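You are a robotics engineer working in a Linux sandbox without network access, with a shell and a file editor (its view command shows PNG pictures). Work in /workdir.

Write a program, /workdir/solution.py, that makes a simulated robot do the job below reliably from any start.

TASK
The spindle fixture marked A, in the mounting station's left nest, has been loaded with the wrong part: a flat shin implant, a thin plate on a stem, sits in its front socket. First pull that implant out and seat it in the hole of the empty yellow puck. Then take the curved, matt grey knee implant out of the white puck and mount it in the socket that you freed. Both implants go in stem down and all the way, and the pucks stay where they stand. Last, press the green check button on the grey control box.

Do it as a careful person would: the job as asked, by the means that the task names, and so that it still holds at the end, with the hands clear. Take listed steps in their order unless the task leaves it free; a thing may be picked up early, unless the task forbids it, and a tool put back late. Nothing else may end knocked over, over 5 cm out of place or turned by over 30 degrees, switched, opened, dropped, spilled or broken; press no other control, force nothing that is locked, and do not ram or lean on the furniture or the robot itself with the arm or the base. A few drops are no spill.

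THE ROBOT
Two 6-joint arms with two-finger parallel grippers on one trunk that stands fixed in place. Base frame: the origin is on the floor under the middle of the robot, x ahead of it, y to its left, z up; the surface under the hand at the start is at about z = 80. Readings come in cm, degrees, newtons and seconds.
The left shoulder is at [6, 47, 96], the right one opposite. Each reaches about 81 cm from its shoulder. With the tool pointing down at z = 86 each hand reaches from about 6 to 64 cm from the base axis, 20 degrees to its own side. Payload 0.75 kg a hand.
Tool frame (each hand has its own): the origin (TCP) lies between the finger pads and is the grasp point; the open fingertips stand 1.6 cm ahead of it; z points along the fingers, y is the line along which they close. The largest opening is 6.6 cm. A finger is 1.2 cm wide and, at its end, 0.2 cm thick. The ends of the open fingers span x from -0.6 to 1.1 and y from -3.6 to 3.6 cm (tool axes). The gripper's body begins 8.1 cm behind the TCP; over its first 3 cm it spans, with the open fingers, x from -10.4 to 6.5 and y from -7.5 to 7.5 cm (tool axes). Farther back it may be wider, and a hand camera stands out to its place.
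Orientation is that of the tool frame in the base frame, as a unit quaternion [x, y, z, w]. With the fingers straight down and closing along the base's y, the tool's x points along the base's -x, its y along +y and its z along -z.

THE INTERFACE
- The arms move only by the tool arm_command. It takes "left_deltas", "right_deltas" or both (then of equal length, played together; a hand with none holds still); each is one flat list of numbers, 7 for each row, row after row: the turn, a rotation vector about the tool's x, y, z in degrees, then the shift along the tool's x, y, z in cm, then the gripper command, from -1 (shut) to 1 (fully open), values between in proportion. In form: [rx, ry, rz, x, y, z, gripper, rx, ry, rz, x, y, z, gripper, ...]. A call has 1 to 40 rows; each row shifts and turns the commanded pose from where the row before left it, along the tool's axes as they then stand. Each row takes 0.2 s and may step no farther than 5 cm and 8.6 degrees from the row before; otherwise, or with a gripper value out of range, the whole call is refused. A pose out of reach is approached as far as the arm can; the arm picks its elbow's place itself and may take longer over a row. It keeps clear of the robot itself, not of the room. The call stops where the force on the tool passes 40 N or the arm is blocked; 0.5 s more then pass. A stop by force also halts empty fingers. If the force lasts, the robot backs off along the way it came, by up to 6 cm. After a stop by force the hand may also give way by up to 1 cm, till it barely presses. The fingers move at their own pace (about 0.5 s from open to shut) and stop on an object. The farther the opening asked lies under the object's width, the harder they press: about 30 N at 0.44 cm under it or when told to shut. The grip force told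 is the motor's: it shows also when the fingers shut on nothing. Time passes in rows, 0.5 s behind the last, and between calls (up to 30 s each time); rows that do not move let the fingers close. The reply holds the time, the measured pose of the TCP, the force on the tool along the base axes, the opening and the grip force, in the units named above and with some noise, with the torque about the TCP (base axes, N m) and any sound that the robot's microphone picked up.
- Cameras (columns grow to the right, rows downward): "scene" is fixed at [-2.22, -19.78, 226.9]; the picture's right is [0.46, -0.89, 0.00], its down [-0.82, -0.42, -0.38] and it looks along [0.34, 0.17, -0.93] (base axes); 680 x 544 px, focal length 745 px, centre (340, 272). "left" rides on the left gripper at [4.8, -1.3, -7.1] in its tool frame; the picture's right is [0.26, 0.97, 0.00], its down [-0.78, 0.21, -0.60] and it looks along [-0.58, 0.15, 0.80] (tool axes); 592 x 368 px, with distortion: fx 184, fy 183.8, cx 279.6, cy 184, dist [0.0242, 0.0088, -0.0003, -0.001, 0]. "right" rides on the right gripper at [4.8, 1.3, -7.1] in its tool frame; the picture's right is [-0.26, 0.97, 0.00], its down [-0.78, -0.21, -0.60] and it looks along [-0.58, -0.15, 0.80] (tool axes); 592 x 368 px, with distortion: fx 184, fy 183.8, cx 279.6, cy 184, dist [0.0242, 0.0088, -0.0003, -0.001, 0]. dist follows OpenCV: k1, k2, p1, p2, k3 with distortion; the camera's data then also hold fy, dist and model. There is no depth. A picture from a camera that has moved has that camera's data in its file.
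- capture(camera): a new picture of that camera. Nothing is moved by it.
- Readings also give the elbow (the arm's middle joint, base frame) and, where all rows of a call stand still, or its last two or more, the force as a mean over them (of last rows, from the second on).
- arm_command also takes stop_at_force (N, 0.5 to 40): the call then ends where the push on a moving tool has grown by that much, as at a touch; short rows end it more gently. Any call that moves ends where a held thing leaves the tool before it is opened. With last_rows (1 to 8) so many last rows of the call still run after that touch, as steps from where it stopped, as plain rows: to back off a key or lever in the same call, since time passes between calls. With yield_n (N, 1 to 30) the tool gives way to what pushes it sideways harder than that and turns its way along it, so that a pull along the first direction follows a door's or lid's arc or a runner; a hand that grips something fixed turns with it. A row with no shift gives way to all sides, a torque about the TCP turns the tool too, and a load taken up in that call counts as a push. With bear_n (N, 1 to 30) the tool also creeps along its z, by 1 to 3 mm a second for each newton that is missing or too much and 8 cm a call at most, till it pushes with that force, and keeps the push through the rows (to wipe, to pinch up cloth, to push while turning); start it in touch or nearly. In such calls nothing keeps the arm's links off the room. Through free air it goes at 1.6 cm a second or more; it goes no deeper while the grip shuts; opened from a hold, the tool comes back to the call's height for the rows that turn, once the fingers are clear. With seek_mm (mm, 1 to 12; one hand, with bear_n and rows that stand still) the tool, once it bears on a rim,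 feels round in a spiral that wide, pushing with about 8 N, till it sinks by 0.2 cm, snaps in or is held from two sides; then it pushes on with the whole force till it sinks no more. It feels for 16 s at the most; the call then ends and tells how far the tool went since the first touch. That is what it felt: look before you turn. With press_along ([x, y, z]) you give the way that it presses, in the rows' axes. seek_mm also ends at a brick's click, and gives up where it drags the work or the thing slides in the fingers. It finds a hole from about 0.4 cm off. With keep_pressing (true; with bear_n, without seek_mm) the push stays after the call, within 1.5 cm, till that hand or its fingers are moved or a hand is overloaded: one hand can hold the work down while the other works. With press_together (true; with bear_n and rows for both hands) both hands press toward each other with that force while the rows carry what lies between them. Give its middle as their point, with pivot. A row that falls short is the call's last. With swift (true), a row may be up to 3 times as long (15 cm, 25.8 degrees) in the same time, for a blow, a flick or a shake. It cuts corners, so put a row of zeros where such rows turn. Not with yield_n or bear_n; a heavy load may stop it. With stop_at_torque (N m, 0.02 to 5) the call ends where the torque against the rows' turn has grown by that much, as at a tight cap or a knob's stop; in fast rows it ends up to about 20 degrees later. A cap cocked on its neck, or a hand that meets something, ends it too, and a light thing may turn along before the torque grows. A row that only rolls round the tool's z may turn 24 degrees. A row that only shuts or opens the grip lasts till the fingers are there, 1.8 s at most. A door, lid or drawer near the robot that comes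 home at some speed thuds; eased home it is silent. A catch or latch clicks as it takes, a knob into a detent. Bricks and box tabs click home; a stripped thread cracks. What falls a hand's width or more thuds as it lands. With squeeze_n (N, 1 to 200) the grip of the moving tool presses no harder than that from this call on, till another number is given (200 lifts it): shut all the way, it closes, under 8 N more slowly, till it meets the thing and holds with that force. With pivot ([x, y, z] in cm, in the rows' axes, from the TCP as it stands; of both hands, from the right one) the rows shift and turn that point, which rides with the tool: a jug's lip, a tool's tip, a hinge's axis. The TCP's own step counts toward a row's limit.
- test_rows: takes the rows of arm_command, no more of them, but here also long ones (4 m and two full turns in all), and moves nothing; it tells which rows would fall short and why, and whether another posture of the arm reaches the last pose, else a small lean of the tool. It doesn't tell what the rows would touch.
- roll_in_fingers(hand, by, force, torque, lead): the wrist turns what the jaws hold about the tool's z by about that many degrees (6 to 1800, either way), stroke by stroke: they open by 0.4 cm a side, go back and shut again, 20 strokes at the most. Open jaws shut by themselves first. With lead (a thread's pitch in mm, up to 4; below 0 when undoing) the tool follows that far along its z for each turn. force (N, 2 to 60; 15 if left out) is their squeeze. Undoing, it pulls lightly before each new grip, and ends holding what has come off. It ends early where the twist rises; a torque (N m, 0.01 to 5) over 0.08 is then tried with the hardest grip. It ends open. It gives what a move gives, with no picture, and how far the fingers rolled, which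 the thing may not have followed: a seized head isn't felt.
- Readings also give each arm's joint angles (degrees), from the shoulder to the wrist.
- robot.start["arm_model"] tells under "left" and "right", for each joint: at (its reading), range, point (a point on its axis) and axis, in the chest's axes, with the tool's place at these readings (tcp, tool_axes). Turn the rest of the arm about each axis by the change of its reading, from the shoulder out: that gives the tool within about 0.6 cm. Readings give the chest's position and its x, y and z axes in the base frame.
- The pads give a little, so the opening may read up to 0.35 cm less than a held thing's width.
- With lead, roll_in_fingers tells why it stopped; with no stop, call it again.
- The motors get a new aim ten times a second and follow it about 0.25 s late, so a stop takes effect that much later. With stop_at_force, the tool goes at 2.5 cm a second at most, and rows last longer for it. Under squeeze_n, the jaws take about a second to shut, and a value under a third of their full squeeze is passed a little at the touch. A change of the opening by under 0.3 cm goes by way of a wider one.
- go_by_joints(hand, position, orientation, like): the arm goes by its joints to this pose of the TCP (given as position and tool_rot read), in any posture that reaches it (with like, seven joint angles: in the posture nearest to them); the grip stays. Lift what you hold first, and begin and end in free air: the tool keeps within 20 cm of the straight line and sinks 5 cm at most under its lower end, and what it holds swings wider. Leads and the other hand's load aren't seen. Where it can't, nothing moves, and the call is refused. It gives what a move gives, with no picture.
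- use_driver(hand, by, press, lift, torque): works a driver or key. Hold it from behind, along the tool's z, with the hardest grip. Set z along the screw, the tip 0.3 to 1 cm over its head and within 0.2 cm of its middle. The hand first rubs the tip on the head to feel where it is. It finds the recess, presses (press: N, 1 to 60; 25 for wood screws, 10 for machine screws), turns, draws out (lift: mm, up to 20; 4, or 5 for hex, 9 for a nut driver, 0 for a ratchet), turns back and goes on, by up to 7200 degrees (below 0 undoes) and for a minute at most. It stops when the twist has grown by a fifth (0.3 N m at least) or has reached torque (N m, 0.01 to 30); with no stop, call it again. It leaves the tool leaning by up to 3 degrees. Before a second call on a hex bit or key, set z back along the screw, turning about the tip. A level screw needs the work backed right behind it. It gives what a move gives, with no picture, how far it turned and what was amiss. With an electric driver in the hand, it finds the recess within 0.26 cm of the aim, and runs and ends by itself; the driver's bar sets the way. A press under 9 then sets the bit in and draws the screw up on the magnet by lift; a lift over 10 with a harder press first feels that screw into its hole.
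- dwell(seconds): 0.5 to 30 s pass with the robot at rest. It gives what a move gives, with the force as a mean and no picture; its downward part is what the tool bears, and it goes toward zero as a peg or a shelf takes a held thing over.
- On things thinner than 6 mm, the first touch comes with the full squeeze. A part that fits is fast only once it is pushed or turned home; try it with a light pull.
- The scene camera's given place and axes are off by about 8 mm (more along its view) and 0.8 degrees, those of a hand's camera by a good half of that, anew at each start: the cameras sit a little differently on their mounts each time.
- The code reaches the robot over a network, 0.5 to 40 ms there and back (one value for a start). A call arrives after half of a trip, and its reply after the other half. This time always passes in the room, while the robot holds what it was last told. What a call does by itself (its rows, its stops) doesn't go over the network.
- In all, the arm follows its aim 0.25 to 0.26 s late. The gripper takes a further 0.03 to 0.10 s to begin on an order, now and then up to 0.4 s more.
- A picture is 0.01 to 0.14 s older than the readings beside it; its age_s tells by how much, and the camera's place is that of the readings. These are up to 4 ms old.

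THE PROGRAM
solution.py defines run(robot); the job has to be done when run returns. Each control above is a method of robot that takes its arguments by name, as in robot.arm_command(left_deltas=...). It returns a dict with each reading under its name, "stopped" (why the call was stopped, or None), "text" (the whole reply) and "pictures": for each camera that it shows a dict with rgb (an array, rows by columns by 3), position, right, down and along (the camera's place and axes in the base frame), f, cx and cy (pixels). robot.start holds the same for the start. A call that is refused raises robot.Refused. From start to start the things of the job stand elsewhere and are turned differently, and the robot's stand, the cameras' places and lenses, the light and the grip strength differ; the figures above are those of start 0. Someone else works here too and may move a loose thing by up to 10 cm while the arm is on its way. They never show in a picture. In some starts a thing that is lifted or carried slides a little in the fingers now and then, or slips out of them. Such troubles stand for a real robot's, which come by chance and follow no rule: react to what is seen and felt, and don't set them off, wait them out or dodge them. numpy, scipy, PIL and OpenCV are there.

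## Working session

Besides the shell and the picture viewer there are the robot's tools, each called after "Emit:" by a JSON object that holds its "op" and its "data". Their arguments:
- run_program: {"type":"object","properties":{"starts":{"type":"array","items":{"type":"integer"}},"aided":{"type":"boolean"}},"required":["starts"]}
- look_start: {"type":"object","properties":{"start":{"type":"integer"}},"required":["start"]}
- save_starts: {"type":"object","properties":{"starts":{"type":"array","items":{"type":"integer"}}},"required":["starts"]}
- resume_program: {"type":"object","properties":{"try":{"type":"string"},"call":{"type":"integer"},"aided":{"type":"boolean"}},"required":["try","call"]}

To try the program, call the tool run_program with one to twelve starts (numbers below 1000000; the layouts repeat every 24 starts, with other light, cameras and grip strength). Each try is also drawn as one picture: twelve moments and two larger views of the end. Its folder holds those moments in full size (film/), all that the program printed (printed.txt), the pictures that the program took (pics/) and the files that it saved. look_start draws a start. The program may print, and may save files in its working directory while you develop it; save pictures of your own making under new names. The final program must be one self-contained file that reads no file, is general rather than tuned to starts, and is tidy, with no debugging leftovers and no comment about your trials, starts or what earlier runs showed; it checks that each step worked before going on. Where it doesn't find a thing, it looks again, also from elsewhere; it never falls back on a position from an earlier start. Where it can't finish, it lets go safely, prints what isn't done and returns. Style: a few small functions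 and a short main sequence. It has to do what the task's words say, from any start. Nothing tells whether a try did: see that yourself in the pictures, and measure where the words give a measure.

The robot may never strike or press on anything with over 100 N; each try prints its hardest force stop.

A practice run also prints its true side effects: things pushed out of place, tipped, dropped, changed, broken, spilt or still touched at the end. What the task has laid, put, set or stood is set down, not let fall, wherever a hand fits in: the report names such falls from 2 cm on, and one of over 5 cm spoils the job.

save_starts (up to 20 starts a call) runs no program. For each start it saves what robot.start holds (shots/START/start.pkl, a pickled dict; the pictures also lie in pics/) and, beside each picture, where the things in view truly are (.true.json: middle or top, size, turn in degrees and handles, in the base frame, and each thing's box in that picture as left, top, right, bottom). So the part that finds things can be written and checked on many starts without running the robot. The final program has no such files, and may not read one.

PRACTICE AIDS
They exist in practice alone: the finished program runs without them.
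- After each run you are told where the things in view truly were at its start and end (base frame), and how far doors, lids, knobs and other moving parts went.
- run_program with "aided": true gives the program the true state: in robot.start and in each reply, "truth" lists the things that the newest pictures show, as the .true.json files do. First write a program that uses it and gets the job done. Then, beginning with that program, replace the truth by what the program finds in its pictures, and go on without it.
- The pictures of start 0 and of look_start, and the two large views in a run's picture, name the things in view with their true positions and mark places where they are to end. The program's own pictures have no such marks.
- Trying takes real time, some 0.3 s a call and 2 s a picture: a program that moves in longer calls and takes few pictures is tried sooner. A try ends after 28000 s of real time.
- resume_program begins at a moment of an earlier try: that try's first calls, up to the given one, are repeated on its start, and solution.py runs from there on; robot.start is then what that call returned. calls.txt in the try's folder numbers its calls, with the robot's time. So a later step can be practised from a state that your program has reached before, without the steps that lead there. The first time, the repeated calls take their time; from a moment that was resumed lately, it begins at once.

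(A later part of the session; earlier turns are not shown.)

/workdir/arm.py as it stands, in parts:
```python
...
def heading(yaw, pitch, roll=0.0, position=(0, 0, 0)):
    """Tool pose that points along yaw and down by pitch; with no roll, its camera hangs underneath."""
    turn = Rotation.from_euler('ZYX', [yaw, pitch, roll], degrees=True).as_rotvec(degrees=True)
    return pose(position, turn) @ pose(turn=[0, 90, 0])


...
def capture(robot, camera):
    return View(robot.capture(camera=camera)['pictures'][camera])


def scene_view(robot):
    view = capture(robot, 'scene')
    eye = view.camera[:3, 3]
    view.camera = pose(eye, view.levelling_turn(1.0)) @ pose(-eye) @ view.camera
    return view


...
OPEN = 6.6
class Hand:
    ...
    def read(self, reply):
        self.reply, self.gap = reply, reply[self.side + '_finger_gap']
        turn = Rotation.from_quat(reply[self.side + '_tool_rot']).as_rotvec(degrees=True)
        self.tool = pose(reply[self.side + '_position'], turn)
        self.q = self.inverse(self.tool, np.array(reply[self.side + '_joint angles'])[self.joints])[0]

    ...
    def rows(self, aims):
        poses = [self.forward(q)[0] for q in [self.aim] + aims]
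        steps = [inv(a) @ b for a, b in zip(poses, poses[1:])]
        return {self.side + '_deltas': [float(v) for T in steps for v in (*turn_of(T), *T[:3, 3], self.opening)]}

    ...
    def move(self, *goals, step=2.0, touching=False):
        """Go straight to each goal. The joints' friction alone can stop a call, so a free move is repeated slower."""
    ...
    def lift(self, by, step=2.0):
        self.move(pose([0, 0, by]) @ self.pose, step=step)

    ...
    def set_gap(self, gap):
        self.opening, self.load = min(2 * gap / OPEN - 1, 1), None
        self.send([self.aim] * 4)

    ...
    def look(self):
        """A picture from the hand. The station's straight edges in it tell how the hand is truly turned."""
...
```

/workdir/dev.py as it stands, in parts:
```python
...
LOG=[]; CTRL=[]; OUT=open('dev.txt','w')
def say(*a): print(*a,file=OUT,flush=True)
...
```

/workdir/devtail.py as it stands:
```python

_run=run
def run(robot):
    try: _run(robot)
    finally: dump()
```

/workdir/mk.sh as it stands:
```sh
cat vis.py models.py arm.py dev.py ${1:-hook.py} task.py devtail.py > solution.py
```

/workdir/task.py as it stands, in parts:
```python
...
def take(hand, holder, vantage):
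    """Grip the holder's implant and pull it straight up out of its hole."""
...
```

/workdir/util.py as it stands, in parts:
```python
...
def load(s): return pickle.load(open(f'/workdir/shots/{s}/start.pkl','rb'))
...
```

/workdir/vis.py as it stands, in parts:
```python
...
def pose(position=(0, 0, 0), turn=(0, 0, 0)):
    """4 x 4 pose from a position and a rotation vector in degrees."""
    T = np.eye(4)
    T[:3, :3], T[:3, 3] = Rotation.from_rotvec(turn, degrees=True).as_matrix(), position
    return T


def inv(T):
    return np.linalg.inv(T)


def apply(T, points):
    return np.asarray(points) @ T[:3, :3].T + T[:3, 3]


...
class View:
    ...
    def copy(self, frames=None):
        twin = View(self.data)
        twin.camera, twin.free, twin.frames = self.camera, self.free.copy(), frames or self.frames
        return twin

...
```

Emit:
{"op": "run_program", "data": {"starts": [73,72,76], "aided": true}}

```text
start 73: the program ran to its end; ended at 175 s after 108 calls; force stops 0; side effects: none; picture: runs/045_start73/film.png
truly, at the start (base frame, cm): flat shin implant middle [69.4, -19.0, 105.6], turned -90.0 degrees; yellow puck socket top [40.5, -28.4, 82.0], turned -93.0 degrees; matt knee implant middle [44.0, -11.0, 85.9], turned -90.0 degrees; check button middle [61.7, 35.0, 86.8], slid to -0.0 (shut 0.0, open 0.5); carrier puck middle [40.5, -28.4, 82.3], turned -93.0 degrees; emergency stop button middle [62.7, 52.8, 88.7], slid to 0.0 (shut 0.0, open 0.9); nest selector switch middle [62.0, 46.5, 87.1], turned to -40.0 degrees (shut -40.0, open 40.0); turn button middle [61.7, 40.5, 86.8], slid to -0.0 (shut 0.0, open 0.5)
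truly, at the end (base frame, cm): flat shin implant middle [40.8, -28.5, 84.6], turned -109.0 degrees; yellow puck socket top [40.9, -28.6, 82.0], turned -93.0 degrees; matt knee implant middle [69.4, -19.0, 106.9], turned -81.0 degrees; check button middle [61.7, 35.0, 86.8], slid to -0.0 (shut 0.0, open 0.5); emergency stop button middle [62.7, 52.8, 88.7], slid to 0.0 (shut 0.0, open 0.9); nest selector switch middle [62.0, 46.5, 87.1], turned to -40.0 degrees (shut -40.0, open 40.0); turn button middle [61.7, 40.5, 86.8], slid to -0.0 (shut 0.0, open 0.5)
truly, parts that move: check button slides from 0 (shut) to 5 (open) mm: -0 at the start, -0 to 5 on the way, -0 at the end; emergency stop button slides from 0 (shut) to 9 (open) mm: 0 at the start, 0 to 0 on the way, 0 at the end; nest selector switch turns from -40 (shut) to 40 (open) degrees: -40 at the start, -40 to -40 on the way, -40 at the end; turn button slides from 0 (shut) to 5 (open) mm: -0 at the start, -0 to -0 on the way, -0 at the end; left turning nest turns from 0 (shut) to 360 (open) degrees: -0 at the start, -0 to -0 on the way, -0 at the end; right turning nest turns from 0 (shut) to 360 (open) degrees: 0 at the start, 0 to 0 on the way, 0 at the end; middle table drawer slides from 0 (shut) to 380 (open) mm: 0 at the start, 0 to 0 on the way, 0 at the end; hold-down plate slides from 0 (shut) to 80 (open) mm: -0 at the start, -0 to -0 on the way, -0 at the end

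start 72: the program ran to its end; ended at 123 s after 85 calls; force stops 0; side effects: none; picture: runs/045_start72/film.png
truly, at the start (base frame, cm): flat shin implant middle [69.4, -19.0, 105.6], turned -90.0 degrees; yellow puck socket top [42.9, -35.6, 82.0], turned 23.0 degrees; matt knee implant middle [44.0, -11.0, 85.9], turned -90.0 degrees; fixture A socket 1 top [69.5, -19.0, 103.0], turned -90.0 degrees; check button middle [61.7, 35.0, 86.8], slid to -0.0 (shut 0.0, open 0.5); carrier puck middle [42.9, -35.6, 82.3], turned 23.0 degrees; emergency stop button middle [62.7, 52.8, 88.7], slid to 0.0 (shut 0.0, open 0.9); nest selector switch middle [62.0, 46.5, 87.1], turned to -40.0 degrees (shut -40.0, open 40.0); turn button middle [61.7, 40.5, 86.8], slid to -0.0 (shut 0.0, open 0.5)
truly, at the end (base frame, cm): flat shin implant middle [43.0, -36.2, 84.6], turned -118.0 degrees; matt knee implant middle [41.1, -1.0, 83.7], turned -167.0 degrees; fixture A socket 1 top [69.5, -19.0, 103.0], turned -90.0 degrees; check button middle [61.7, 35.0, 86.8], slid to -0.0 (shut 0.0, open 0.5); spindle fixture middle [75.0, -19.0, 119.0], turned -90.0 degrees; left turning nest middle [75.0, -19.0, 95.9], turned to -0.0 degrees (shut 0.0, open 360.0); catch tray middle [60.5, -20.0, 80.7], turned -90.0 degrees; right turning nest middle [75.0, -51.0, 95.9], turned to 0.0 degrees (shut 0.0, open 360.0); carrier puck middle [43.1, -36.3, 82.3], turned 24.0 degrees; hold-down plate middle [75.2, -19.0, 152.3], slid to -0.0 (shut 0.0, open 8.0); carrier puck middle [44.0, -11.0, 82.3], turned -90.0 degrees
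truly, parts that move: check button slides from 0 (shut) to 5 (open) mm: -0 at the start, -0 to -0 on the way, -0 at the end; emergency stop button slides from 0 (shut) to 9 (open) mm: 0 at the start, 0 to 0 on the way, 0 at the end; nest selector switch turns from -40 (shut) to 40 (open) degrees: -40 at the start, -40 to -40 on the way, -40 at the end; turn button slides from 0 (shut) to 5 (open) mm: -0 at the start, -0 to -0 on the way, -0 at the end; left turning nest turns from 0 (shut) to 360 (open) degrees: -0 at the start, -0 to -0 on the way, -0 at the end; right turning nest turns from 0 (shut) to 360 (open) degrees: 0 at the start, 0 to 0 on the way, 0 at the end; hold-down plate slides from 0 (shut) to 80 (open) mm: -0 at the start, -0 to -0 on the way, -0 at the end; middle table drawer slides from 0 (shut) to 380 (open) mm: 0 at the start, 0 to 0 on the way, 0 at the end
Stopped: the knee implant has slipped out of the fingers. Not done: mount the knee implant in the fixture; press the check button

start 76: the program ran to its end; ended at 175 s after 121 calls; force stops 0; side effects: none; picture: runs/045_start76/film.png
truly, at the start (base frame, cm): flat shin implant middle [69.4, -19.0, 105.6], turned -90.0 degrees; yellow puck socket top [34.4, -26.9, 82.0], turned 111.0 degrees; matt knee implant middle [44.0, -11.0, 85.9], turned -90.0 degrees; fixture A socket 1 top [69.5, -19.0, 103.0], turned -90.0 degrees; check button middle [61.7, 35.0, 86.8], slid to -0.0 (shut 0.0, open 0.5); carrier puck middle [34.4, -26.9, 82.3], turned 111.0 degrees; emergency stop button middle [62.7, 52.8, 88.7], slid to 0.0 (shut 0.0, open 0.9); nest selector switch middle [62.0, 46.5, 87.1], turned to -40.0 degrees (shut -40.0, open 40.0); turn button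 middle [61.7, 40.5, 86.8], slid to -0.0 (shut 0.0, open 0.5)
truly, at the end (base frame, cm): flat shin implant middle [34.6, -26.9, 84.6], turned -122.0 degrees; yellow puck socket top [34.7, -27.0, 82.0], turned 111.0 degrees; matt knee implant middle [69.4, -19.0, 106.9], turned -75.0 degrees; check button middle [61.7, 35.0, 86.8], slid to -0.0 (shut 0.0, open 0.5); carrier puck middle [34.7, -27.0, 82.3], turned 111.0 degrees; emergency stop button middle [62.7, 52.8, 88.7], slid to 0.0 (shut 0.0, open 0.9); nest selector switch middle [62.0, 46.5, 87.1], turned to -40.0 degrees (shut -40.0, open 40.0); turn button middle [61.7, 40.5, 86.8], slid to -0.0 (shut 0.0, open 0.5)
truly, parts that move: check button slides from 0 (shut) to 5 (open) mm: -0 at the start, -0 to 5 on the way, -0 at the end; emergency stop button slides from 0 (shut) to 9 (open) mm: 0 at the start, 0 to 0 on the way, 0 at the end; nest selector switch turns from -40 (shut) to 40 (open) degrees: -40 at the start, -40 to -40 on the way, -40 at the end; turn button slides from 0 (shut) to 5 (open) mm: -0 at the start, -0 to -0 on the way, -0 at the end; left turning nest turns from 0 (shut) to 360 (open) degrees: -0 at the start, -0 to -0 on the way, -0 at the end; right turning nest turns from 0 (shut) to 360 (open) degrees: 0 at the start, 0 to 0 on the way, 0 at the end; hold-down plate slides from 0 (shut) to 80 (open) mm: -0 at the start, -0 to -0 on the way, -0 at the end; middle table drawer slides from 0 (shut) to 380 (open) mm: 0 at the start, 0 to 0 on the way, 0 at the end
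```

```bash
cd /workdir && grep -v "  fit" runs/045_start72/dev.txt | tail -22 | cut -c1-260; echo; grep -v "  fit" runs/045_start73/dev.txt | grep -A5 "^lift" | tail -9| cut -c1-220; echo;  grep -v "  fit" runs/045_start76/dev.txt | grep "press\|!!\|LOST\|appro" | cut -c1-200
```

```text
lift # 20 t 33.2 [ 67.  -16.  107.8] [ 0.05  0.15 -1.24 -0.45  0.68  0.3 ] F [ -2   1 -11] gap 0.54 q [  37   36   70 -116   38   23]
lift # 22 t 35.3 [ 67.2 -16.  110.5] [ 0.22  0.18 -0.53 -0.01  0.32 -0.07] F [ 1  2 -9] gap 0.53 q [  37   35   67 -111   37   17]
lift # 24 t 36.9 [ 67.  -16.1 112.4] [ 0.07  0.08 -0.11  0.01 -0.02  0.1 ] F [ 2  2 -9] gap 0.53 q [  37   34   66 -108   36   14]
yaw -30 1
MEASURE shin implant [0.09 0.19 0.08] [-0.4 -0.5 -2.2] tip [0.07 0.12 0.09] 0.73 0.53
put [-0.35  0.    1.5 ] tip [-0.41  0.41  1.53] [ 1.3 12.4  0.2] # 36 t 54.0 [ 41.9 -32.7  91.1]  F [  6  10 -12] gap 0.53 q [  51   20  132 -100   73   61]
put [-0.35  0.    0.6 ] tip [-0.38  0.02  0.56] [-0.6 12.2  0.3] # 38 t 56.7 [ 41.9 -32.9  90.1]  F [1 3 5] gap 0.53 q [  51   22  133 -100   73   62]
put [ 0.35  0.   -0.6 ] tip [ 0.04  0.01 -0.77] [-0.3 11.4 -0.2] # 40 t 60.3 [ 42.3 -33.7  88.9]  F [-9 -6  6] gap 0.53 q [  50   25  133 -102   73   65]
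put [-0.  -0.  -0.9] tip [ 0.11 -0.03 -0.51] [-1.5 -0.  -0.4] # 42 t 63.9 [ 41.5 -33.5  88.6]  F [-3 -6  7] gap 0.53 q [  52   33  132 -105   87   72]
put [-0.  -0.  -1.8] tip [ 0.19  0.06 -1.56] [ 0.1 -0.7  0.4] # 44 t 65.9 [ 41.5 -33.5  87.7]  F [-6 -6  8] gap 0.53 q [  52   36  132 -106   87   75]
SEEN shin implant [ 0.09 -0.    1.1  -0.74 -2.87  9.11] 0.67
SEEN shin implant [ 0.04  0.01 -0.2   0.08  3.03 -3.92] 0.67
approach 6 # 55 t 87.1 [ 35.2 -11.5  89.4] [-0.1  -1.22  0.21 -3.22 -2.31 -4.52] F [ 1 -1  4] gap 6.6 q [ 75  30 112 -92  69 133]
approach 6 # 57 t 89.4 [ 35.2 -10.3  89.1] [-0.04 -0.08  0.13  0.2  -0.06  0.88] F [  2  12 -10] gap 6.6 q [ 74  29 113 -95  64 136]
approach 3.2 # 59 t 91.7 [ 38.  -10.3  88. ] [ 0.05 -0.14 -0.12  0.36  0.1   0.44] F [ -5 -10   6] gap 6.6 q [ 70  31 111 -98  61 136]
approach 1.5 # 61 t 93.4 [ 39.5 -10.1  87.6] [ 0.03  0.11  0.02  0.21  0.05 -1.13] F [ -7 -11   5] gap 6.6 q [ 68  33 108 -98  61 136]
approach 0 # 63 t 95.2 [ 41.  -10.1  87.1] [ 0.08  0.19  0.07  0.57  0.02 -0.34] F [ -7 -11   5] gap 6.6 q [  66   34  108 -101   59  137]
lift # 66 t 99.5 [ 41.1 -10.   87.9] [-0.06 -0.01 -0.67 -0.59  0.65  0.15] F [  5  11 -14] gap 5.65 q [  66   33  107 -100   58  134]
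lift # 68 t 101.4 [ 41.  -10.1  90.1] [-0.15 -0.07 -0.47 -0.07  0.67  0.02] F [  6  10 -13] gap 5.65 q [ 66  30 108 -98  58 131]
lift # 70 t 103.1 [ 41.  -10.   91.8] [-0.14  0.03 -0.27 -0.11  0.31  0.04] F [  0   0 -13] gap 5.65 q [ 66  28 107 -97  58 128]
   !! 71 arm_command ['stopped in row 8 (right hand): the held thing left the tool; the commanded pose is now the measured one']
UNFINISHED the knee implant has slipped out of the fingers

--
lift # 66 t 101.4 [ 43.2 -11.   88.5] [ 0.07  0.13 -0.39 -0.24 -0.13  0.31] F [  5  12 -13] gap 5.62 q [ 63  32 108 -98  59 136]
lift # 68 t 103.1 [ 43.1 -11.1  90.7] [ 0.05  0.02 -0.22 -0.01  0.04  0.03] F [  6  10 -13] gap 5.62 q [ 63  29 108 -96  58 132]
lift # 70 t 104.7 [ 43.  -11.4  92.1] [-0.06 -0.21 -0.3  -0.54  0.37 -0.27] F [  3   4 -12] gap 5.62 q [ 63  26 108 -94  58 129]
MEASURE knee implant [ 0.05 -0.02  0.01] [-0.6  8.4 -1.3] tip [-0.85 -0.12 -0.24] 0.81 5.61
put [ 0.   -0.35  1.5 ] tip [ 0.06 -0.33  1.31] [-12.3   0.    0.1] # 83 t 127.6 [ 68.6 -18.6 112. ]  F [-18 -13  -4] gap 5.61 q [ 30  30  65 -71  25  61]
put [ 0.   -0.35  0.6 ] tip [ 0.04 -0.25  0.78] [-12.    0.    0.2] # 85 t 130.2 [ 68.6 -18.6 111.6]  F [3 2 3] gap 5.61 q [ 30  30  66 -73  24  63]
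put [ 0.   0.8 -0.6] tip [ 0.18 -0.04 -0.57] [-12.4   0.2  -0.5] # 87 t 135.1 [ 68.7 -18.3 110.2]  F [-12 -12  -1] gap 5.61 q [ 31  32  66 -77  25  68]
put [-0.  -0.  -0.9] tip [ 0.   -0.02 -1.73] [-0.5  1.1  0.2] # 89 t 139.6 [ 68.8 -19.4 109.2]  F [21 14 -5] gap 5.61 q [ 29  30  70 -79  19  81]

approach 6 # 11 t 22.9 [ 62.2 -17.7 107.7] [-0.09  0.25 -0.09 -0.35  0.21  0.43] F [-14 -11   1] gap 2.6 q [  39   27   86 -114   45   35]
approach 3.2 # 13 t 24.8 [ 65.  -17.9 107.8] [-0.11  0.03 -0.07  0.03 -0.16 -0.16] F [-16 -11   0] gap 2.6 q [  37   31   80 -113   43   34]
approach 1.5 # 15 t 27.0 [ 66.8 -18.  107.9] [ 0.01  0.02  0.01 -0.17 -0.15 -0.28] F [-17 -11  -1] gap 2.6 q [  36   34   75 -112   41   31]
approach 0 # 17 t 29.2 [ 68.3 -18.1 107.8] [ 0.07 -0.03 -0.07 -0.13 -0.13 -0.51] F [-18 -11  -1] gap 2.6 q [  34   37   70 -111   40   29]
   !! 61 arm_command ["right hand out of reach, approached as far as the arm can: row 4 (row 4: the arm would meet the robot's body; short by 0.9 cm and 0.0 degrees)"]
approach 6 # 70 t 90.4 [ 36.9 -10.8  88.7] [-0.11  0.36 -0.41  1.22  1.67  1.85] F [1 2 5] gap 6.63 q [ 71  28 114 -90  62 141]
approach 3.2 # 72 t 92.4 [ 39.5 -11.2  88.2] [-0.11  0.02  0.    0.02 -0.19  0.01] F [ -6 -12   6] gap 6.63 q [ 68  31 111 -92  63 140]
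approach 1.5 # 74 t 94.2 [ 41.3 -11.3  87.7] [ 0.06  0.08  0.07 -0.03 -0.05 -0.67] F [ -7 -12   6] gap 6.63 q [ 65  32 110 -94  61 140]
approach 0 # 76 t 95.9 [ 42.7 -11.2  87.1] [-0.01  0.14 -0.01 -0.01 -0.11  0.18] F [ -7 -10   6] gap 6.63 q [ 63  34 108 -96  60 141]
press 4 # 114 t 163.3 [62.1 36.3 93.3] [ 0.06 -0.19  0.13 -0.19 -1.04 -0.83] F [ 4 -2  6] gap 0.0 q [13 26 83 -5 42 21]
press 2 # 116 t 165.1 [62.  36.5 91.2] [-0.02  0.06  0.04 -0.51  0.02  0.07] F [ 5 -2  6] gap 0.0 q [13 28 84 -6 41 22]
press 0.8 # 118 t 167.1 [61.8 36.6 89.8] [0.14 0.07 0.06 0.14 1.09 0.32] F [4 0 6] gap 0.0 q [13 29 85 -7 39 23]
   !! 119 arm_command ['heard: click']
```

```bash
cd /workdir && cat > t39.py <<'E'
import glob,re,pickle,numpy as np,collections
res=collections.defaultdict(list)
for d in sorted(glob.glob('runs/03[0-9]_start*')+glob.glob('runs/04*_start*')):
    try: L=pickle.load(open(d+'/log.pkl','rb')); txt=open(d+'/dev.txt').read()
    except Exception: continue
    if 'INDUCED' in txt: continue
    g=[l['last']['right_grip_force'] for l in L if 5<l['last']['right_finger_gap']<6]
    m=re.findall(r'MEASURE knee implant \[([^\]]*)\] \[([^\]]*)\]',txt); ms=re.findall(r'MEASURE shin implant \[([^\]]*)\] \[([^\]]*)\]',txt)
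    if not g: continue
    res[int(d.split('start')[1])].append((round(np.median(g)),(f"{m[0][1].split()[1]}/{m[0][0].split()[0]}" if m else 'OUT')+(f"(s{ms[0][0].split()[0]},{ms[0][1].split()[2]})" if ms else '')))
for s,v in sorted(res.items(),key=lambda kv:kv[1][0][0]): print(s,v[0][0],' '.join(x[1] for x in v))
E
python t39.py
```

```text
31 21 -0.1/-0.07(s0.02,-1.2)
54 21 -0.4/-0.03(s-0.06,3.7)
72 21 OUT(s0.09,-2.2)
33 23 -0.8/-0.04(s0.12,1.6)
50 23 -0.5/0.02(s0.4,-8.5)
30 24 OUT(s-0.02,1.3)
42 24 1.5/0.3(s0.33,-8.5)
53 25 -0.5/0.07(s0.09,1.4)
46 26 1.9/-0.05(s0.18,-1.9) -0.7/0.01(s0.17,-2.9)
34 29 -0.4/-0.13(s0.27,-2.6)
76 29 -0.1/0.01(s-0.04,1.4)
37 31 -0.6/-0.18(s0.09,-0.9)
45 32 4.3/0.16(s0.41,-9.1) 3.4/0.09(s0.12,0.7) 6.1/0.35(s0.42,-9.8)
24 33 59.3/0.02
39 33 -0./0.03(s-0.11,0.1)
35 33 -0.1/-0.02(s-0.17,9.9) -0.4/-0.1(s0.26,-7.9) -0.4/0.03(s0.38,-9.5)
36 33 3.7/-0.06(s0.3,-6.4) 3.5/0.02(s0.1,-2.6)
43 33 -0.5/-0.02(s0.1,0.1)
44 33 -0.6/-0.03(s0.09,-0.3)
47 33 -0.5/0.23(s0.34,-8.8)
48 33 -0.7/-0.01(s0.27,-4.)
49 33 -0.6/-0.04(s-0.17,4.3)
51 33 -0.6/-0.01(s-0.,1.8)
52 33 7.3/-0.15(s0.31,-7.5)
55 33 -0.5/0.13(s0.29,-3.9)
38 33 -0.7/-0.05(s0.06,-0.8) -0.5/0.11(s-0.02,1.5)
73 33 8.4/0.05(s0.04,-0.8)
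```

```bash
cd /workdir && grep -l "left the tool" runs/0[0-9][0-9]_start*/dev.txt; cat > solution.py <<'E'
import numpy as np
from scipy.spatial.transform import Rotation as R
def run(robot):
    r=robot.dwell(seconds=0.5)
    for i in range(9):
        up=R.from_quat(r['right_tool_rot']).inv().apply([0,0,2.0])
        r=robot.arm_command(right_deltas=[0,0,0,*map(float,up),-1])
        c=robot.capture(camera='right'); t=[x for x in c['truth'] if 'knee' in x['name']]
        print(i,r['t'],r['right_position'],r['right_finger_gap'],r['right_grip_force'],r['stopped'],t and (np.round(np.array(t[0]['centre'])-r['right_position'],2),t[0].get('tilt'),t[0].get('yaw')))
E
```

```text
runs/045_start72/dev.txt
```

Emit:
{"op": "resume_program", "data": {"try": "045_start72", "call": 70, "aided": true}}

```text
start 72: the program ran to its end; ended at 111 s after 19 calls; force stops 0; side effects: casting is still touched; picture: runs/046_start72/film.png
truly, at the start (base frame, cm): flat shin implant middle [69.4, -19.0, 105.6], turned -90.0 degrees; yellow puck socket top [42.9, -35.6, 82.0], turned 23.0 degrees; matt knee implant middle [44.0, -11.0, 85.9], turned -90.0 degrees; fixture A socket 1 top [69.5, -19.0, 103.0], turned -90.0 degrees; check button middle [61.7, 35.0, 86.8], slid to -0.0 (shut 0.0, open 0.5); carrier puck middle [42.9, -35.6, 82.3], turned 23.0 degrees; emergency stop button middle [62.7, 52.8, 88.7], slid to 0.0 (shut 0.0, open 0.9); nest selector switch middle [62.0, 46.5, 87.1], turned to -40.0 degrees (shut -40.0, open 40.0); turn button middle [61.7, 40.5, 86.8], slid to -0.0 (shut 0.0, open 0.5)
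truly, at the end (base frame, cm): flat shin implant middle [43.0, -36.2, 84.6], turned -118.0 degrees; matt knee implant middle [40.8, -10.5, 107.2], turned -88.0 degrees; fixture A socket 1 top [69.5, -19.0, 103.0], turned -90.0 degrees; check button middle [61.7, 35.0, 86.8], slid to -0.0 (shut 0.0, open 0.5); carrier puck middle [44.0, -11.0, 82.3], turned -90.0 degrees; catch tray middle [60.5, -20.0, 80.7], turned -90.0 degrees; spindle fixture middle [75.0, -19.0, 119.0], turned -90.0 degrees; left turning nest middle [75.0, -19.0, 95.9], turned to -0.0 degrees (shut 0.0, open 360.0); carrier puck middle [43.1, -36.3, 82.3], turned 24.0 degrees; emergency stop button middle [62.7, 52.8, 88.7], slid to 0.0 (shut 0.0, open 0.9); nest selector switch middle [62.0, 46.5, 87.1], turned to -40.0 degrees (shut -40.0, open 40.0); turn button middle [61.7, 40.5, 86.8], slid to -0.0 (shut 0.0, open 0.5)
truly, parts that move: check button slides from 0 (shut) to 5 (open) mm: -0 at the start, -0 to -0 on the way, -0 at the end; emergency stop button slides from 0 (shut) to 9 (open) mm: 0 at the start, 0 to 0 on the way, 0 at the end; nest selector switch turns from -40 (shut) to 40 (open) degrees: -40 at the start, -40 to -40 on the way, -40 at the end; turn button slides from 0 (shut) to 5 (open) mm: -0 at the start, -0 to -0 on the way, -0 at the end; left turning nest turns from 0 (shut) to 360 (open) degrees: -0 at the start, -0 to -0 on the way, -0 at the end; right turning nest turns from 0 (shut) to 360 (open) degrees: 0 at the start, 0 to 0 on the way, 0 at the end; hold-down plate slides from 0 (shut) to 80 (open) mm: -0 at the start, -0 to -0 on the way, -0 at the end; middle table drawer slides from 0 (shut) to 380 (open) mm: 0 at the start, 0 to 0 on the way, 0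 at the end
0 104.9 [41.22, -8.68, 94.52] 5.65 20.4 None (array([ 2.68, -2.32, -2.12]), 1, -91.0)
1 105.6 [41.08, -8.89, 96.48] 5.88 0.1 None (array([ 1.22, -2.11, -3.48]), 33, -92.0)
2 106.9 [40.98, -8.79, 98.57] 5.84 20.9 None (array([ 0.02, -2.11, -3.07]), 65, -90.0)
3 107.6 [40.94, -8.81, 100.66] 5.84 20.5 None (array([ 0.06, -2.09, -3.16]), 65, -90.0)
4 108.3 [40.97, -8.73, 102.57] 5.84 21.3 None (array([ 0.03, -1.97, -3.17]), 65, -89.0)
5 109.1 [40.97, -8.58, 104.59] 5.84 21.1 None (array([ 0.03, -1.92, -3.19]), 66, -89.0)
6 109.8 [40.9, -8.68, 106.5] 5.84 21.4 None (array([ 0.  , -1.82, -3.3 ]), 66, -89.0)
7 110.6 [40.85, -8.81, 108.48] 5.84 21.0 None (array([-0.05, -1.79, -3.28]), 66, -89.0)
8 111.3 [40.86, -8.79, 110.5] 5.84 20.9 None (array([-0.06, -1.71, -3.3 ]), 66, -88.0)
```

```bash
cd /workdir && cat > solution.py <<'E'
import numpy as np, time
from scipy.spatial.transform import Rotation as R
def run(robot):
    r=robot.dwell(seconds=0.5)
    for i in range(2):
        up=R.from_quat(r['right_tool_rot']).inv().apply([0,0,2.0])
        r=robot.arm_command(right_deltas=[0,0,0,*map(float,up),-1])
        for k in range(3 if i==0 else 14):
            c=robot.capture(camera='right'); t=[x for x in c['truth'] if 'knee' in x['name']]
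            print(i,c['t'],c['right_finger_gap'],c['right_grip_force'],t and (np.round(np.array(t[0]['centre'])-c['right_position'],2).tolist(),t[0].get('tilt')))
E
```

```text
(no output)
```

Emit:
{"op": "resume_program", "data": {"try": "045_start72", "call": 70, "aided": true}}

```text
start 72: the program crashed; ended at 105 s after 3 calls; force stops 0; side effects: casting is still touched; picture: runs/047_start72/film.png
truly, at the start (base frame, cm): flat shin implant middle [69.4, -19.0, 105.6], turned -90.0 degrees; yellow puck socket top [42.9, -35.6, 82.0], turned 23.0 degrees; matt knee implant middle [44.0, -11.0, 85.9], turned -90.0 degrees; fixture A socket 1 top [69.5, -19.0, 103.0], turned -90.0 degrees; check button middle [61.7, 35.0, 86.8], slid to -0.0 (shut 0.0, open 0.5); carrier puck middle [42.9, -35.6, 82.3], turned 23.0 degrees; emergency stop button middle [62.7, 52.8, 88.7], slid to 0.0 (shut 0.0, open 0.9); nest selector switch middle [62.0, 46.5, 87.1], turned to -40.0 degrees (shut -40.0, open 40.0); turn button middle [61.7, 40.5, 86.8], slid to -0.0 (shut 0.0, open 0.5)
truly, at the end (base frame, cm): flat shin implant middle [43.0, -36.2, 84.6], turned -118.0 degrees; matt knee implant middle [43.9, -11.0, 92.5], turned -91.0 degrees; fixture A socket 1 top [69.5, -19.0, 103.0], turned -90.0 degrees; check button middle [61.7, 35.0, 86.8], slid to -0.0 (shut 0.0, open 0.5); carrier puck middle [44.0, -11.0, 82.3], turned -90.0 degrees; catch tray middle [60.5, -20.0, 80.7], turned -90.0 degrees; carrier puck middle [43.1, -36.3, 82.3], turned 24.0 degrees; middle table drawer middle [47.0, -24.3, 66.5], slid to 0.0 (shut 0.0, open 38.0); left turning nest middle [75.0, -19.0, 95.9], turned to -0.0 degrees (shut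 0.0, open 360.0); socket tray middle [66.5, 14.0, 81.7], turned -90.0 degrees; emergency stop button middle [62.7, 52.8, 88.7], slid to 0.0 (shut 0.0, open 0.9); nest selector switch middle [62.0, 46.5, 87.1], turned to -40.0 degrees (shut -40.0, open 40.0); spindle fixture middle [75.0, -19.0, 119.0], turned -90.0 degrees; turn button middle [61.7, 40.5, 86.8], slid to -0.0 (shut 0.0, open 0.5); left table drawer middle [47.0, 22.2, 66.5], slid to 0.0 (shut 0.0, open 38.0)
truly, parts that move: check button slides from 0 (shut) to 5 (open) mm: -0 at the start, -0 to -0 on the way, -0 at the end; emergency stop button slides from 0 (shut) to 9 (open) mm: 0 at the start, 0 to 0 on the way, 0 at the end; nest selector switch turns from -40 (shut) to 40 (open) degrees: -40 at the start, -40 to -40 on the way, -40 at the end; turn button slides from 0 (shut) to 5 (open) mm: -0 at the start, -0 to -0 on the way, -0 at the end; middle table drawer slides from 0 (shut) to 380 (open) mm: 0 at the start, 0 to 0 on the way, 0 at the end; left turning nest turns from 0 (shut) to 360 (open) degrees: -0 at the start, -0 to -0 on the way, -0 at the end; left table drawer slides from 0 (shut) to 380 (open) mm: 0 at the start, 0 to 0 on the way, 0 at the end
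Traceback (most recent call last):
  File "solution.py", line 10, in run
    print(i,c['t'],c['right_finger_gap'],c['right_grip_force'],t and (np.round(np.array(t[0]['centre'])-c['right_position'],2).tolist(),t[0].get('tilt')))
            ~^^^^^
KeyError: 't'
```

```bash
cd /workdir && cat > solution.py <<'E'
import numpy as np, time
from scipy.spatial.transform import Rotation as R
def run(robot):
    r=robot.dwell(seconds=0.5)
    for i in range(2):
        up=R.from_quat(r['right_tool_rot']).inv().apply([0,0,2.0])
        r=robot.arm_command(right_deltas=[0,0,0,*map(float,up),-1]); print(r['t'],r['right_finger_gap'],r['right_grip_force'])
        for k in range(1 if i==0 else 14):
            c=robot.capture(camera='right'); t=[x for x in c['truth'] if 'knee' in x['name']]
            print(i,t and (np.round(np.array(t[0]['centre'])-r['right_position'],2).tolist(),t[0].get('tilt')),round(c['pictures']['right']['age_s'],2))
    r=robot.dwell(seconds=0.5); print(r['t'],r['right_finger_gap'],r['right_grip_force'],list(c))
E
```

```text
(no output)
```

Emit:
{"op": "resume_program", "data": {"try": "045_start72", "call": 70, "aided": true}}

```text
start 72: the program ran to its end; ended at 107 s after 19 calls; force stops 0; side effects: none; picture: runs/048_start72/film.png
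truly, at the start (base frame, cm): flat shin implant middle [69.4, -19.0, 105.6], turned -90.0 degrees; yellow puck socket top [42.9, -35.6, 82.0], turned 23.0 degrees; matt knee implant middle [44.0, -11.0, 85.9], turned -90.0 degrees; fixture A socket 1 top [69.5, -19.0, 103.0], turned -90.0 degrees; check button middle [61.7, 35.0, 86.8], slid to -0.0 (shut 0.0, open 0.5); carrier puck middle [42.9, -35.6, 82.3], turned 23.0 degrees; emergency stop button middle [62.7, 52.8, 88.7], slid to 0.0 (shut 0.0, open 0.9); nest selector switch middle [62.0, 46.5, 87.1], turned to -40.0 degrees (shut -40.0, open 40.0); turn button middle [61.7, 40.5, 86.8], slid to -0.0 (shut 0.0, open 0.5)
truly, at the end (base frame, cm): flat shin implant middle [43.0, -36.2, 84.6], turned -118.0 degrees; matt knee implant middle [32.7, -32.1, 82.2], turned -122.0 degrees; fixture A socket 1 top [69.5, -19.0, 103.0], turned -90.0 degrees; check button middle [61.7, 35.0, 86.8], slid to -0.0 (shut 0.0, open 0.5); carrier puck middle [44.1, -10.9, 82.3], turned -90.0 degrees; catch tray middle [60.5, -20.0, 80.7], turned -90.0 degrees; carrier puck middle [43.1, -36.3, 82.3], turned 24.0 degrees; middle table drawer middle [47.0, -24.3, 66.5], slid to 0.0 (shut 0.0, open 38.0); left turning nest middle [75.0, -19.0, 95.9], turned to -0.0 degrees (shut 0.0, open 360.0); socket tray middle [66.5, 14.0, 81.7], turned -90.0 degrees; spindle fixture middle [75.0, -19.0, 119.0], turned -90.0 degrees; emergency stop button middle [62.7, 52.8, 88.7], slid to 0.0 (shut 0.0, open 0.9); nest selector switch middle [62.0, 46.5, 87.1], turned to -40.0 degrees (shut -40.0, open 40.0); turn button middle [61.7, 40.5, 86.8], slid to -0.0 (shut 0.0, open 0.5); left table drawer middle [47.0, 22.2, 66.5],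 slid to 0.0 (shut 0.0, open 38.0)
truly, parts that move: check button slides from 0 (shut) to 5 (open) mm: -0 at the start, -0 to -0 on the way, -0 at the end; emergency stop button slides from 0 (shut) to 9 (open) mm: 0 at the start, 0 to 0 on the way, 0 at the end; nest selector switch turns from -40 (shut) to 40 (open) degrees: -40 at the start, -40 to -40 on the way, -40 at the end; turn button slides from 0 (shut) to 5 (open) mm: -0 at the start, -0 to -0 on the way, -0 at the end; middle table drawer slides from 0 (shut) to 380 (open) mm: 0 at the start, 0 to 0 on the way, 0 at the end; left turning nest turns from 0 (shut) to 360 (open) degrees: -0 at the start, -0 to -0 on the way, -0 at the end; left table drawer slides from 0 (shut) to 380 (open) mm: 0 at the start, 0 to 0 on the way, 0 at the end
104.9 5.64 21.3
0 ([2.68, -2.28, -2.06], 1) 0.04
105.6 5.87 0.8
1 ([1.11, -2.14, -3.49], 34) 0.04
1 ([0.51, -2.14, -3.39], 47) 0.02
1 ([0.31, -2.14, -3.19], 53) 0.03
1 ([0.01, -2.14, -2.89], 64) 0.05
1 ([-0.09, -2.14, -2.89], 68) 0.03
1 ([-0.19, -2.14, -2.69], 74) 0.05
1 ([-0.19, -2.14, -2.69], 76) 0.03
1 ([0.01, -2.14, -2.69], 79) 0.05
1 ([0.11, -2.14, -2.79], 80) 0.02
1 ([0.21, -2.14, -2.89], 82) 0.04
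1 ([0.21, -2.14, -2.89], 83) 0.05
1 ([0.21, -2.24, -2.89], 84) 0.04
1 ([0.21, -2.24, -2.89], 86) 0.03
1 ([0.21, -2.24, -2.89], 86) 0.04
106.8 0.0 16.2 ['stopped', 'text', 'taken', 'truth', 'pictures']
```

```bash
cd /workdir && sh mk.sh; ls runs/044_start72/pics | grep right.png | sed 's/_right.png//' | tr '\n' ' '; python - <<'E'
import pickle,numpy as np
s=pickle.load(open('shots/0/start.pkl','rb')); print(); print(s['arm_model']['right']['range'],s['arm_model']['right']['at'],s['arm_model']['right']['point'])
E
```

```text
000 002 004 010 013 016 018 020 024 026 029 034 036 038 041 043 046 048 051 053 058 063 067 070 072 074 077 079 083 085 087 091 094 096 098 101 103 105 126 129 131 133 136 138 140 148 150 152 154 156 159 161 163 183 185 187 189 192 199 201 203 205 207 210 212 214 240 242 244 246 248 251 257 259 262 264 266 268 270 272 289 291 293 295 298 304 306 308 310 312 315 317 319 335 337 339 341 344 346 348 350 356 359 361 363 365 367 369 371 373 375 377 382 
[[-175.0, 175.0], [-104.0, 70.0], [0.0, 0.0], [2.0, 178.0], [-175.0, 175.0], [-105.0, 126.0], [-175.0, 175.0]] [0.1, -19.29, 0.0, 90.74, -0.12, 108.92, -0.19] [[6.0, -47.0, -4.81], [6.0, -47.0, 0.0], [6.0, -47.0, 0.0], [1.71, -47.01, 30.28], [20.67, -46.97, 36.64], [30.16, -46.96, 39.82], [30.09, -46.98, 29.35]]
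```

```bash
cd /workdir && python - <<'E'
import cv2,numpy as np,glob
d='runs/044_start72/'
ns='087 098 105 138 150 154 161 192 201 205 212 251 259 264 270 298 306 310 317 344 350 361 369 375'.split()
ims=[]
for n in ns:
    im=cv2.imread(d+f'pics/{n}_right.png')[::-1,::-1][70:340,170:440].copy(); cv2.putText(im,n,(4,18),0,0.6,(0,255,255),2); ims.append(im)
cv2.imwrite('mine/a.png',np.vstack([np.hstack(ims[i:i+6]) for i in range(0,24,6)]))
E
```

```text
(no output)
```

View /workdir/mine/a.png

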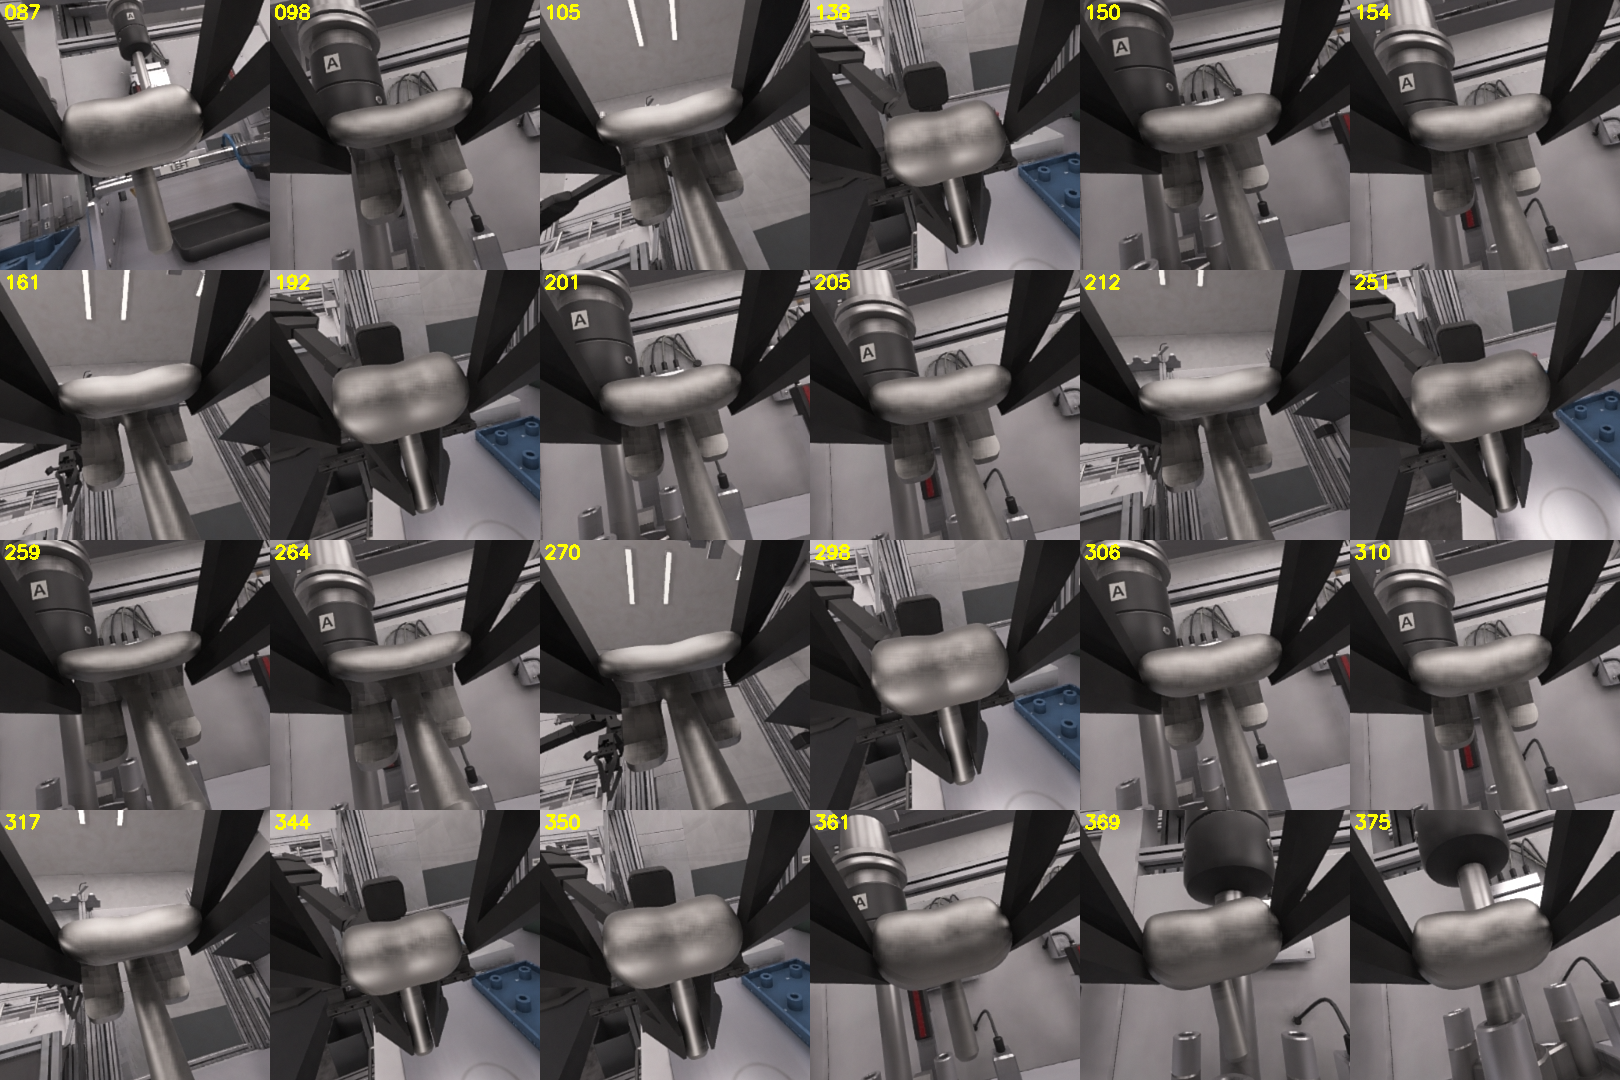

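```bash
cd /workdir && cat > hook_drop.py <<'E'
def hook(job, steps):
    rng=np.random.default_rng(int(abs(job.yellow.pose[1,3])*1000))
    def drop():
        r=job.right; take(r, job.white, heading(0, 55, 0, [-6, 0, 11.5])); r.lift(rng.uniform(1,12))
        job.robot.arm_command(**r.rows([r.aim]*8),squeeze_n=1); r.set_gap(OPEN); job.robot.arm_command(**r.rows([r.aim]*5),squeeze_n=200)
        r.lift(max(1,104-r.pose[2,3])); r.move(r.home,step=3); r.look(); scene_view(job.robot)
        t=[x for x in LOG[-1]['truth'] if 'knee' in x['name']]; say('FELL',t)
        if not t: return
        c=np.array(t[0]['centre'])
        if c[2]<80: return
        h=r if c[1]<0 else job.left; sh=np.array([6,-47 if h is r else 47]); az=np.degrees(np.arctan2(*(c[:2]-sh)[::-1]))
        for da,pitch,back in ((0,60,14),(0,60,9),(15,70,8),(-15,50,8)):
            with suppress(Lost):
                h.move(heading(az+da,pitch,0,[c[0],c[1],83])@pose([0,0,-back]),step=3); h.look(); LOG[-1]['fallen']=(da,pitch,back)
    return [('x',drop,job.right,job.white)]
E
sh mk.sh hook_drop.py
```

```text
(no output)
```

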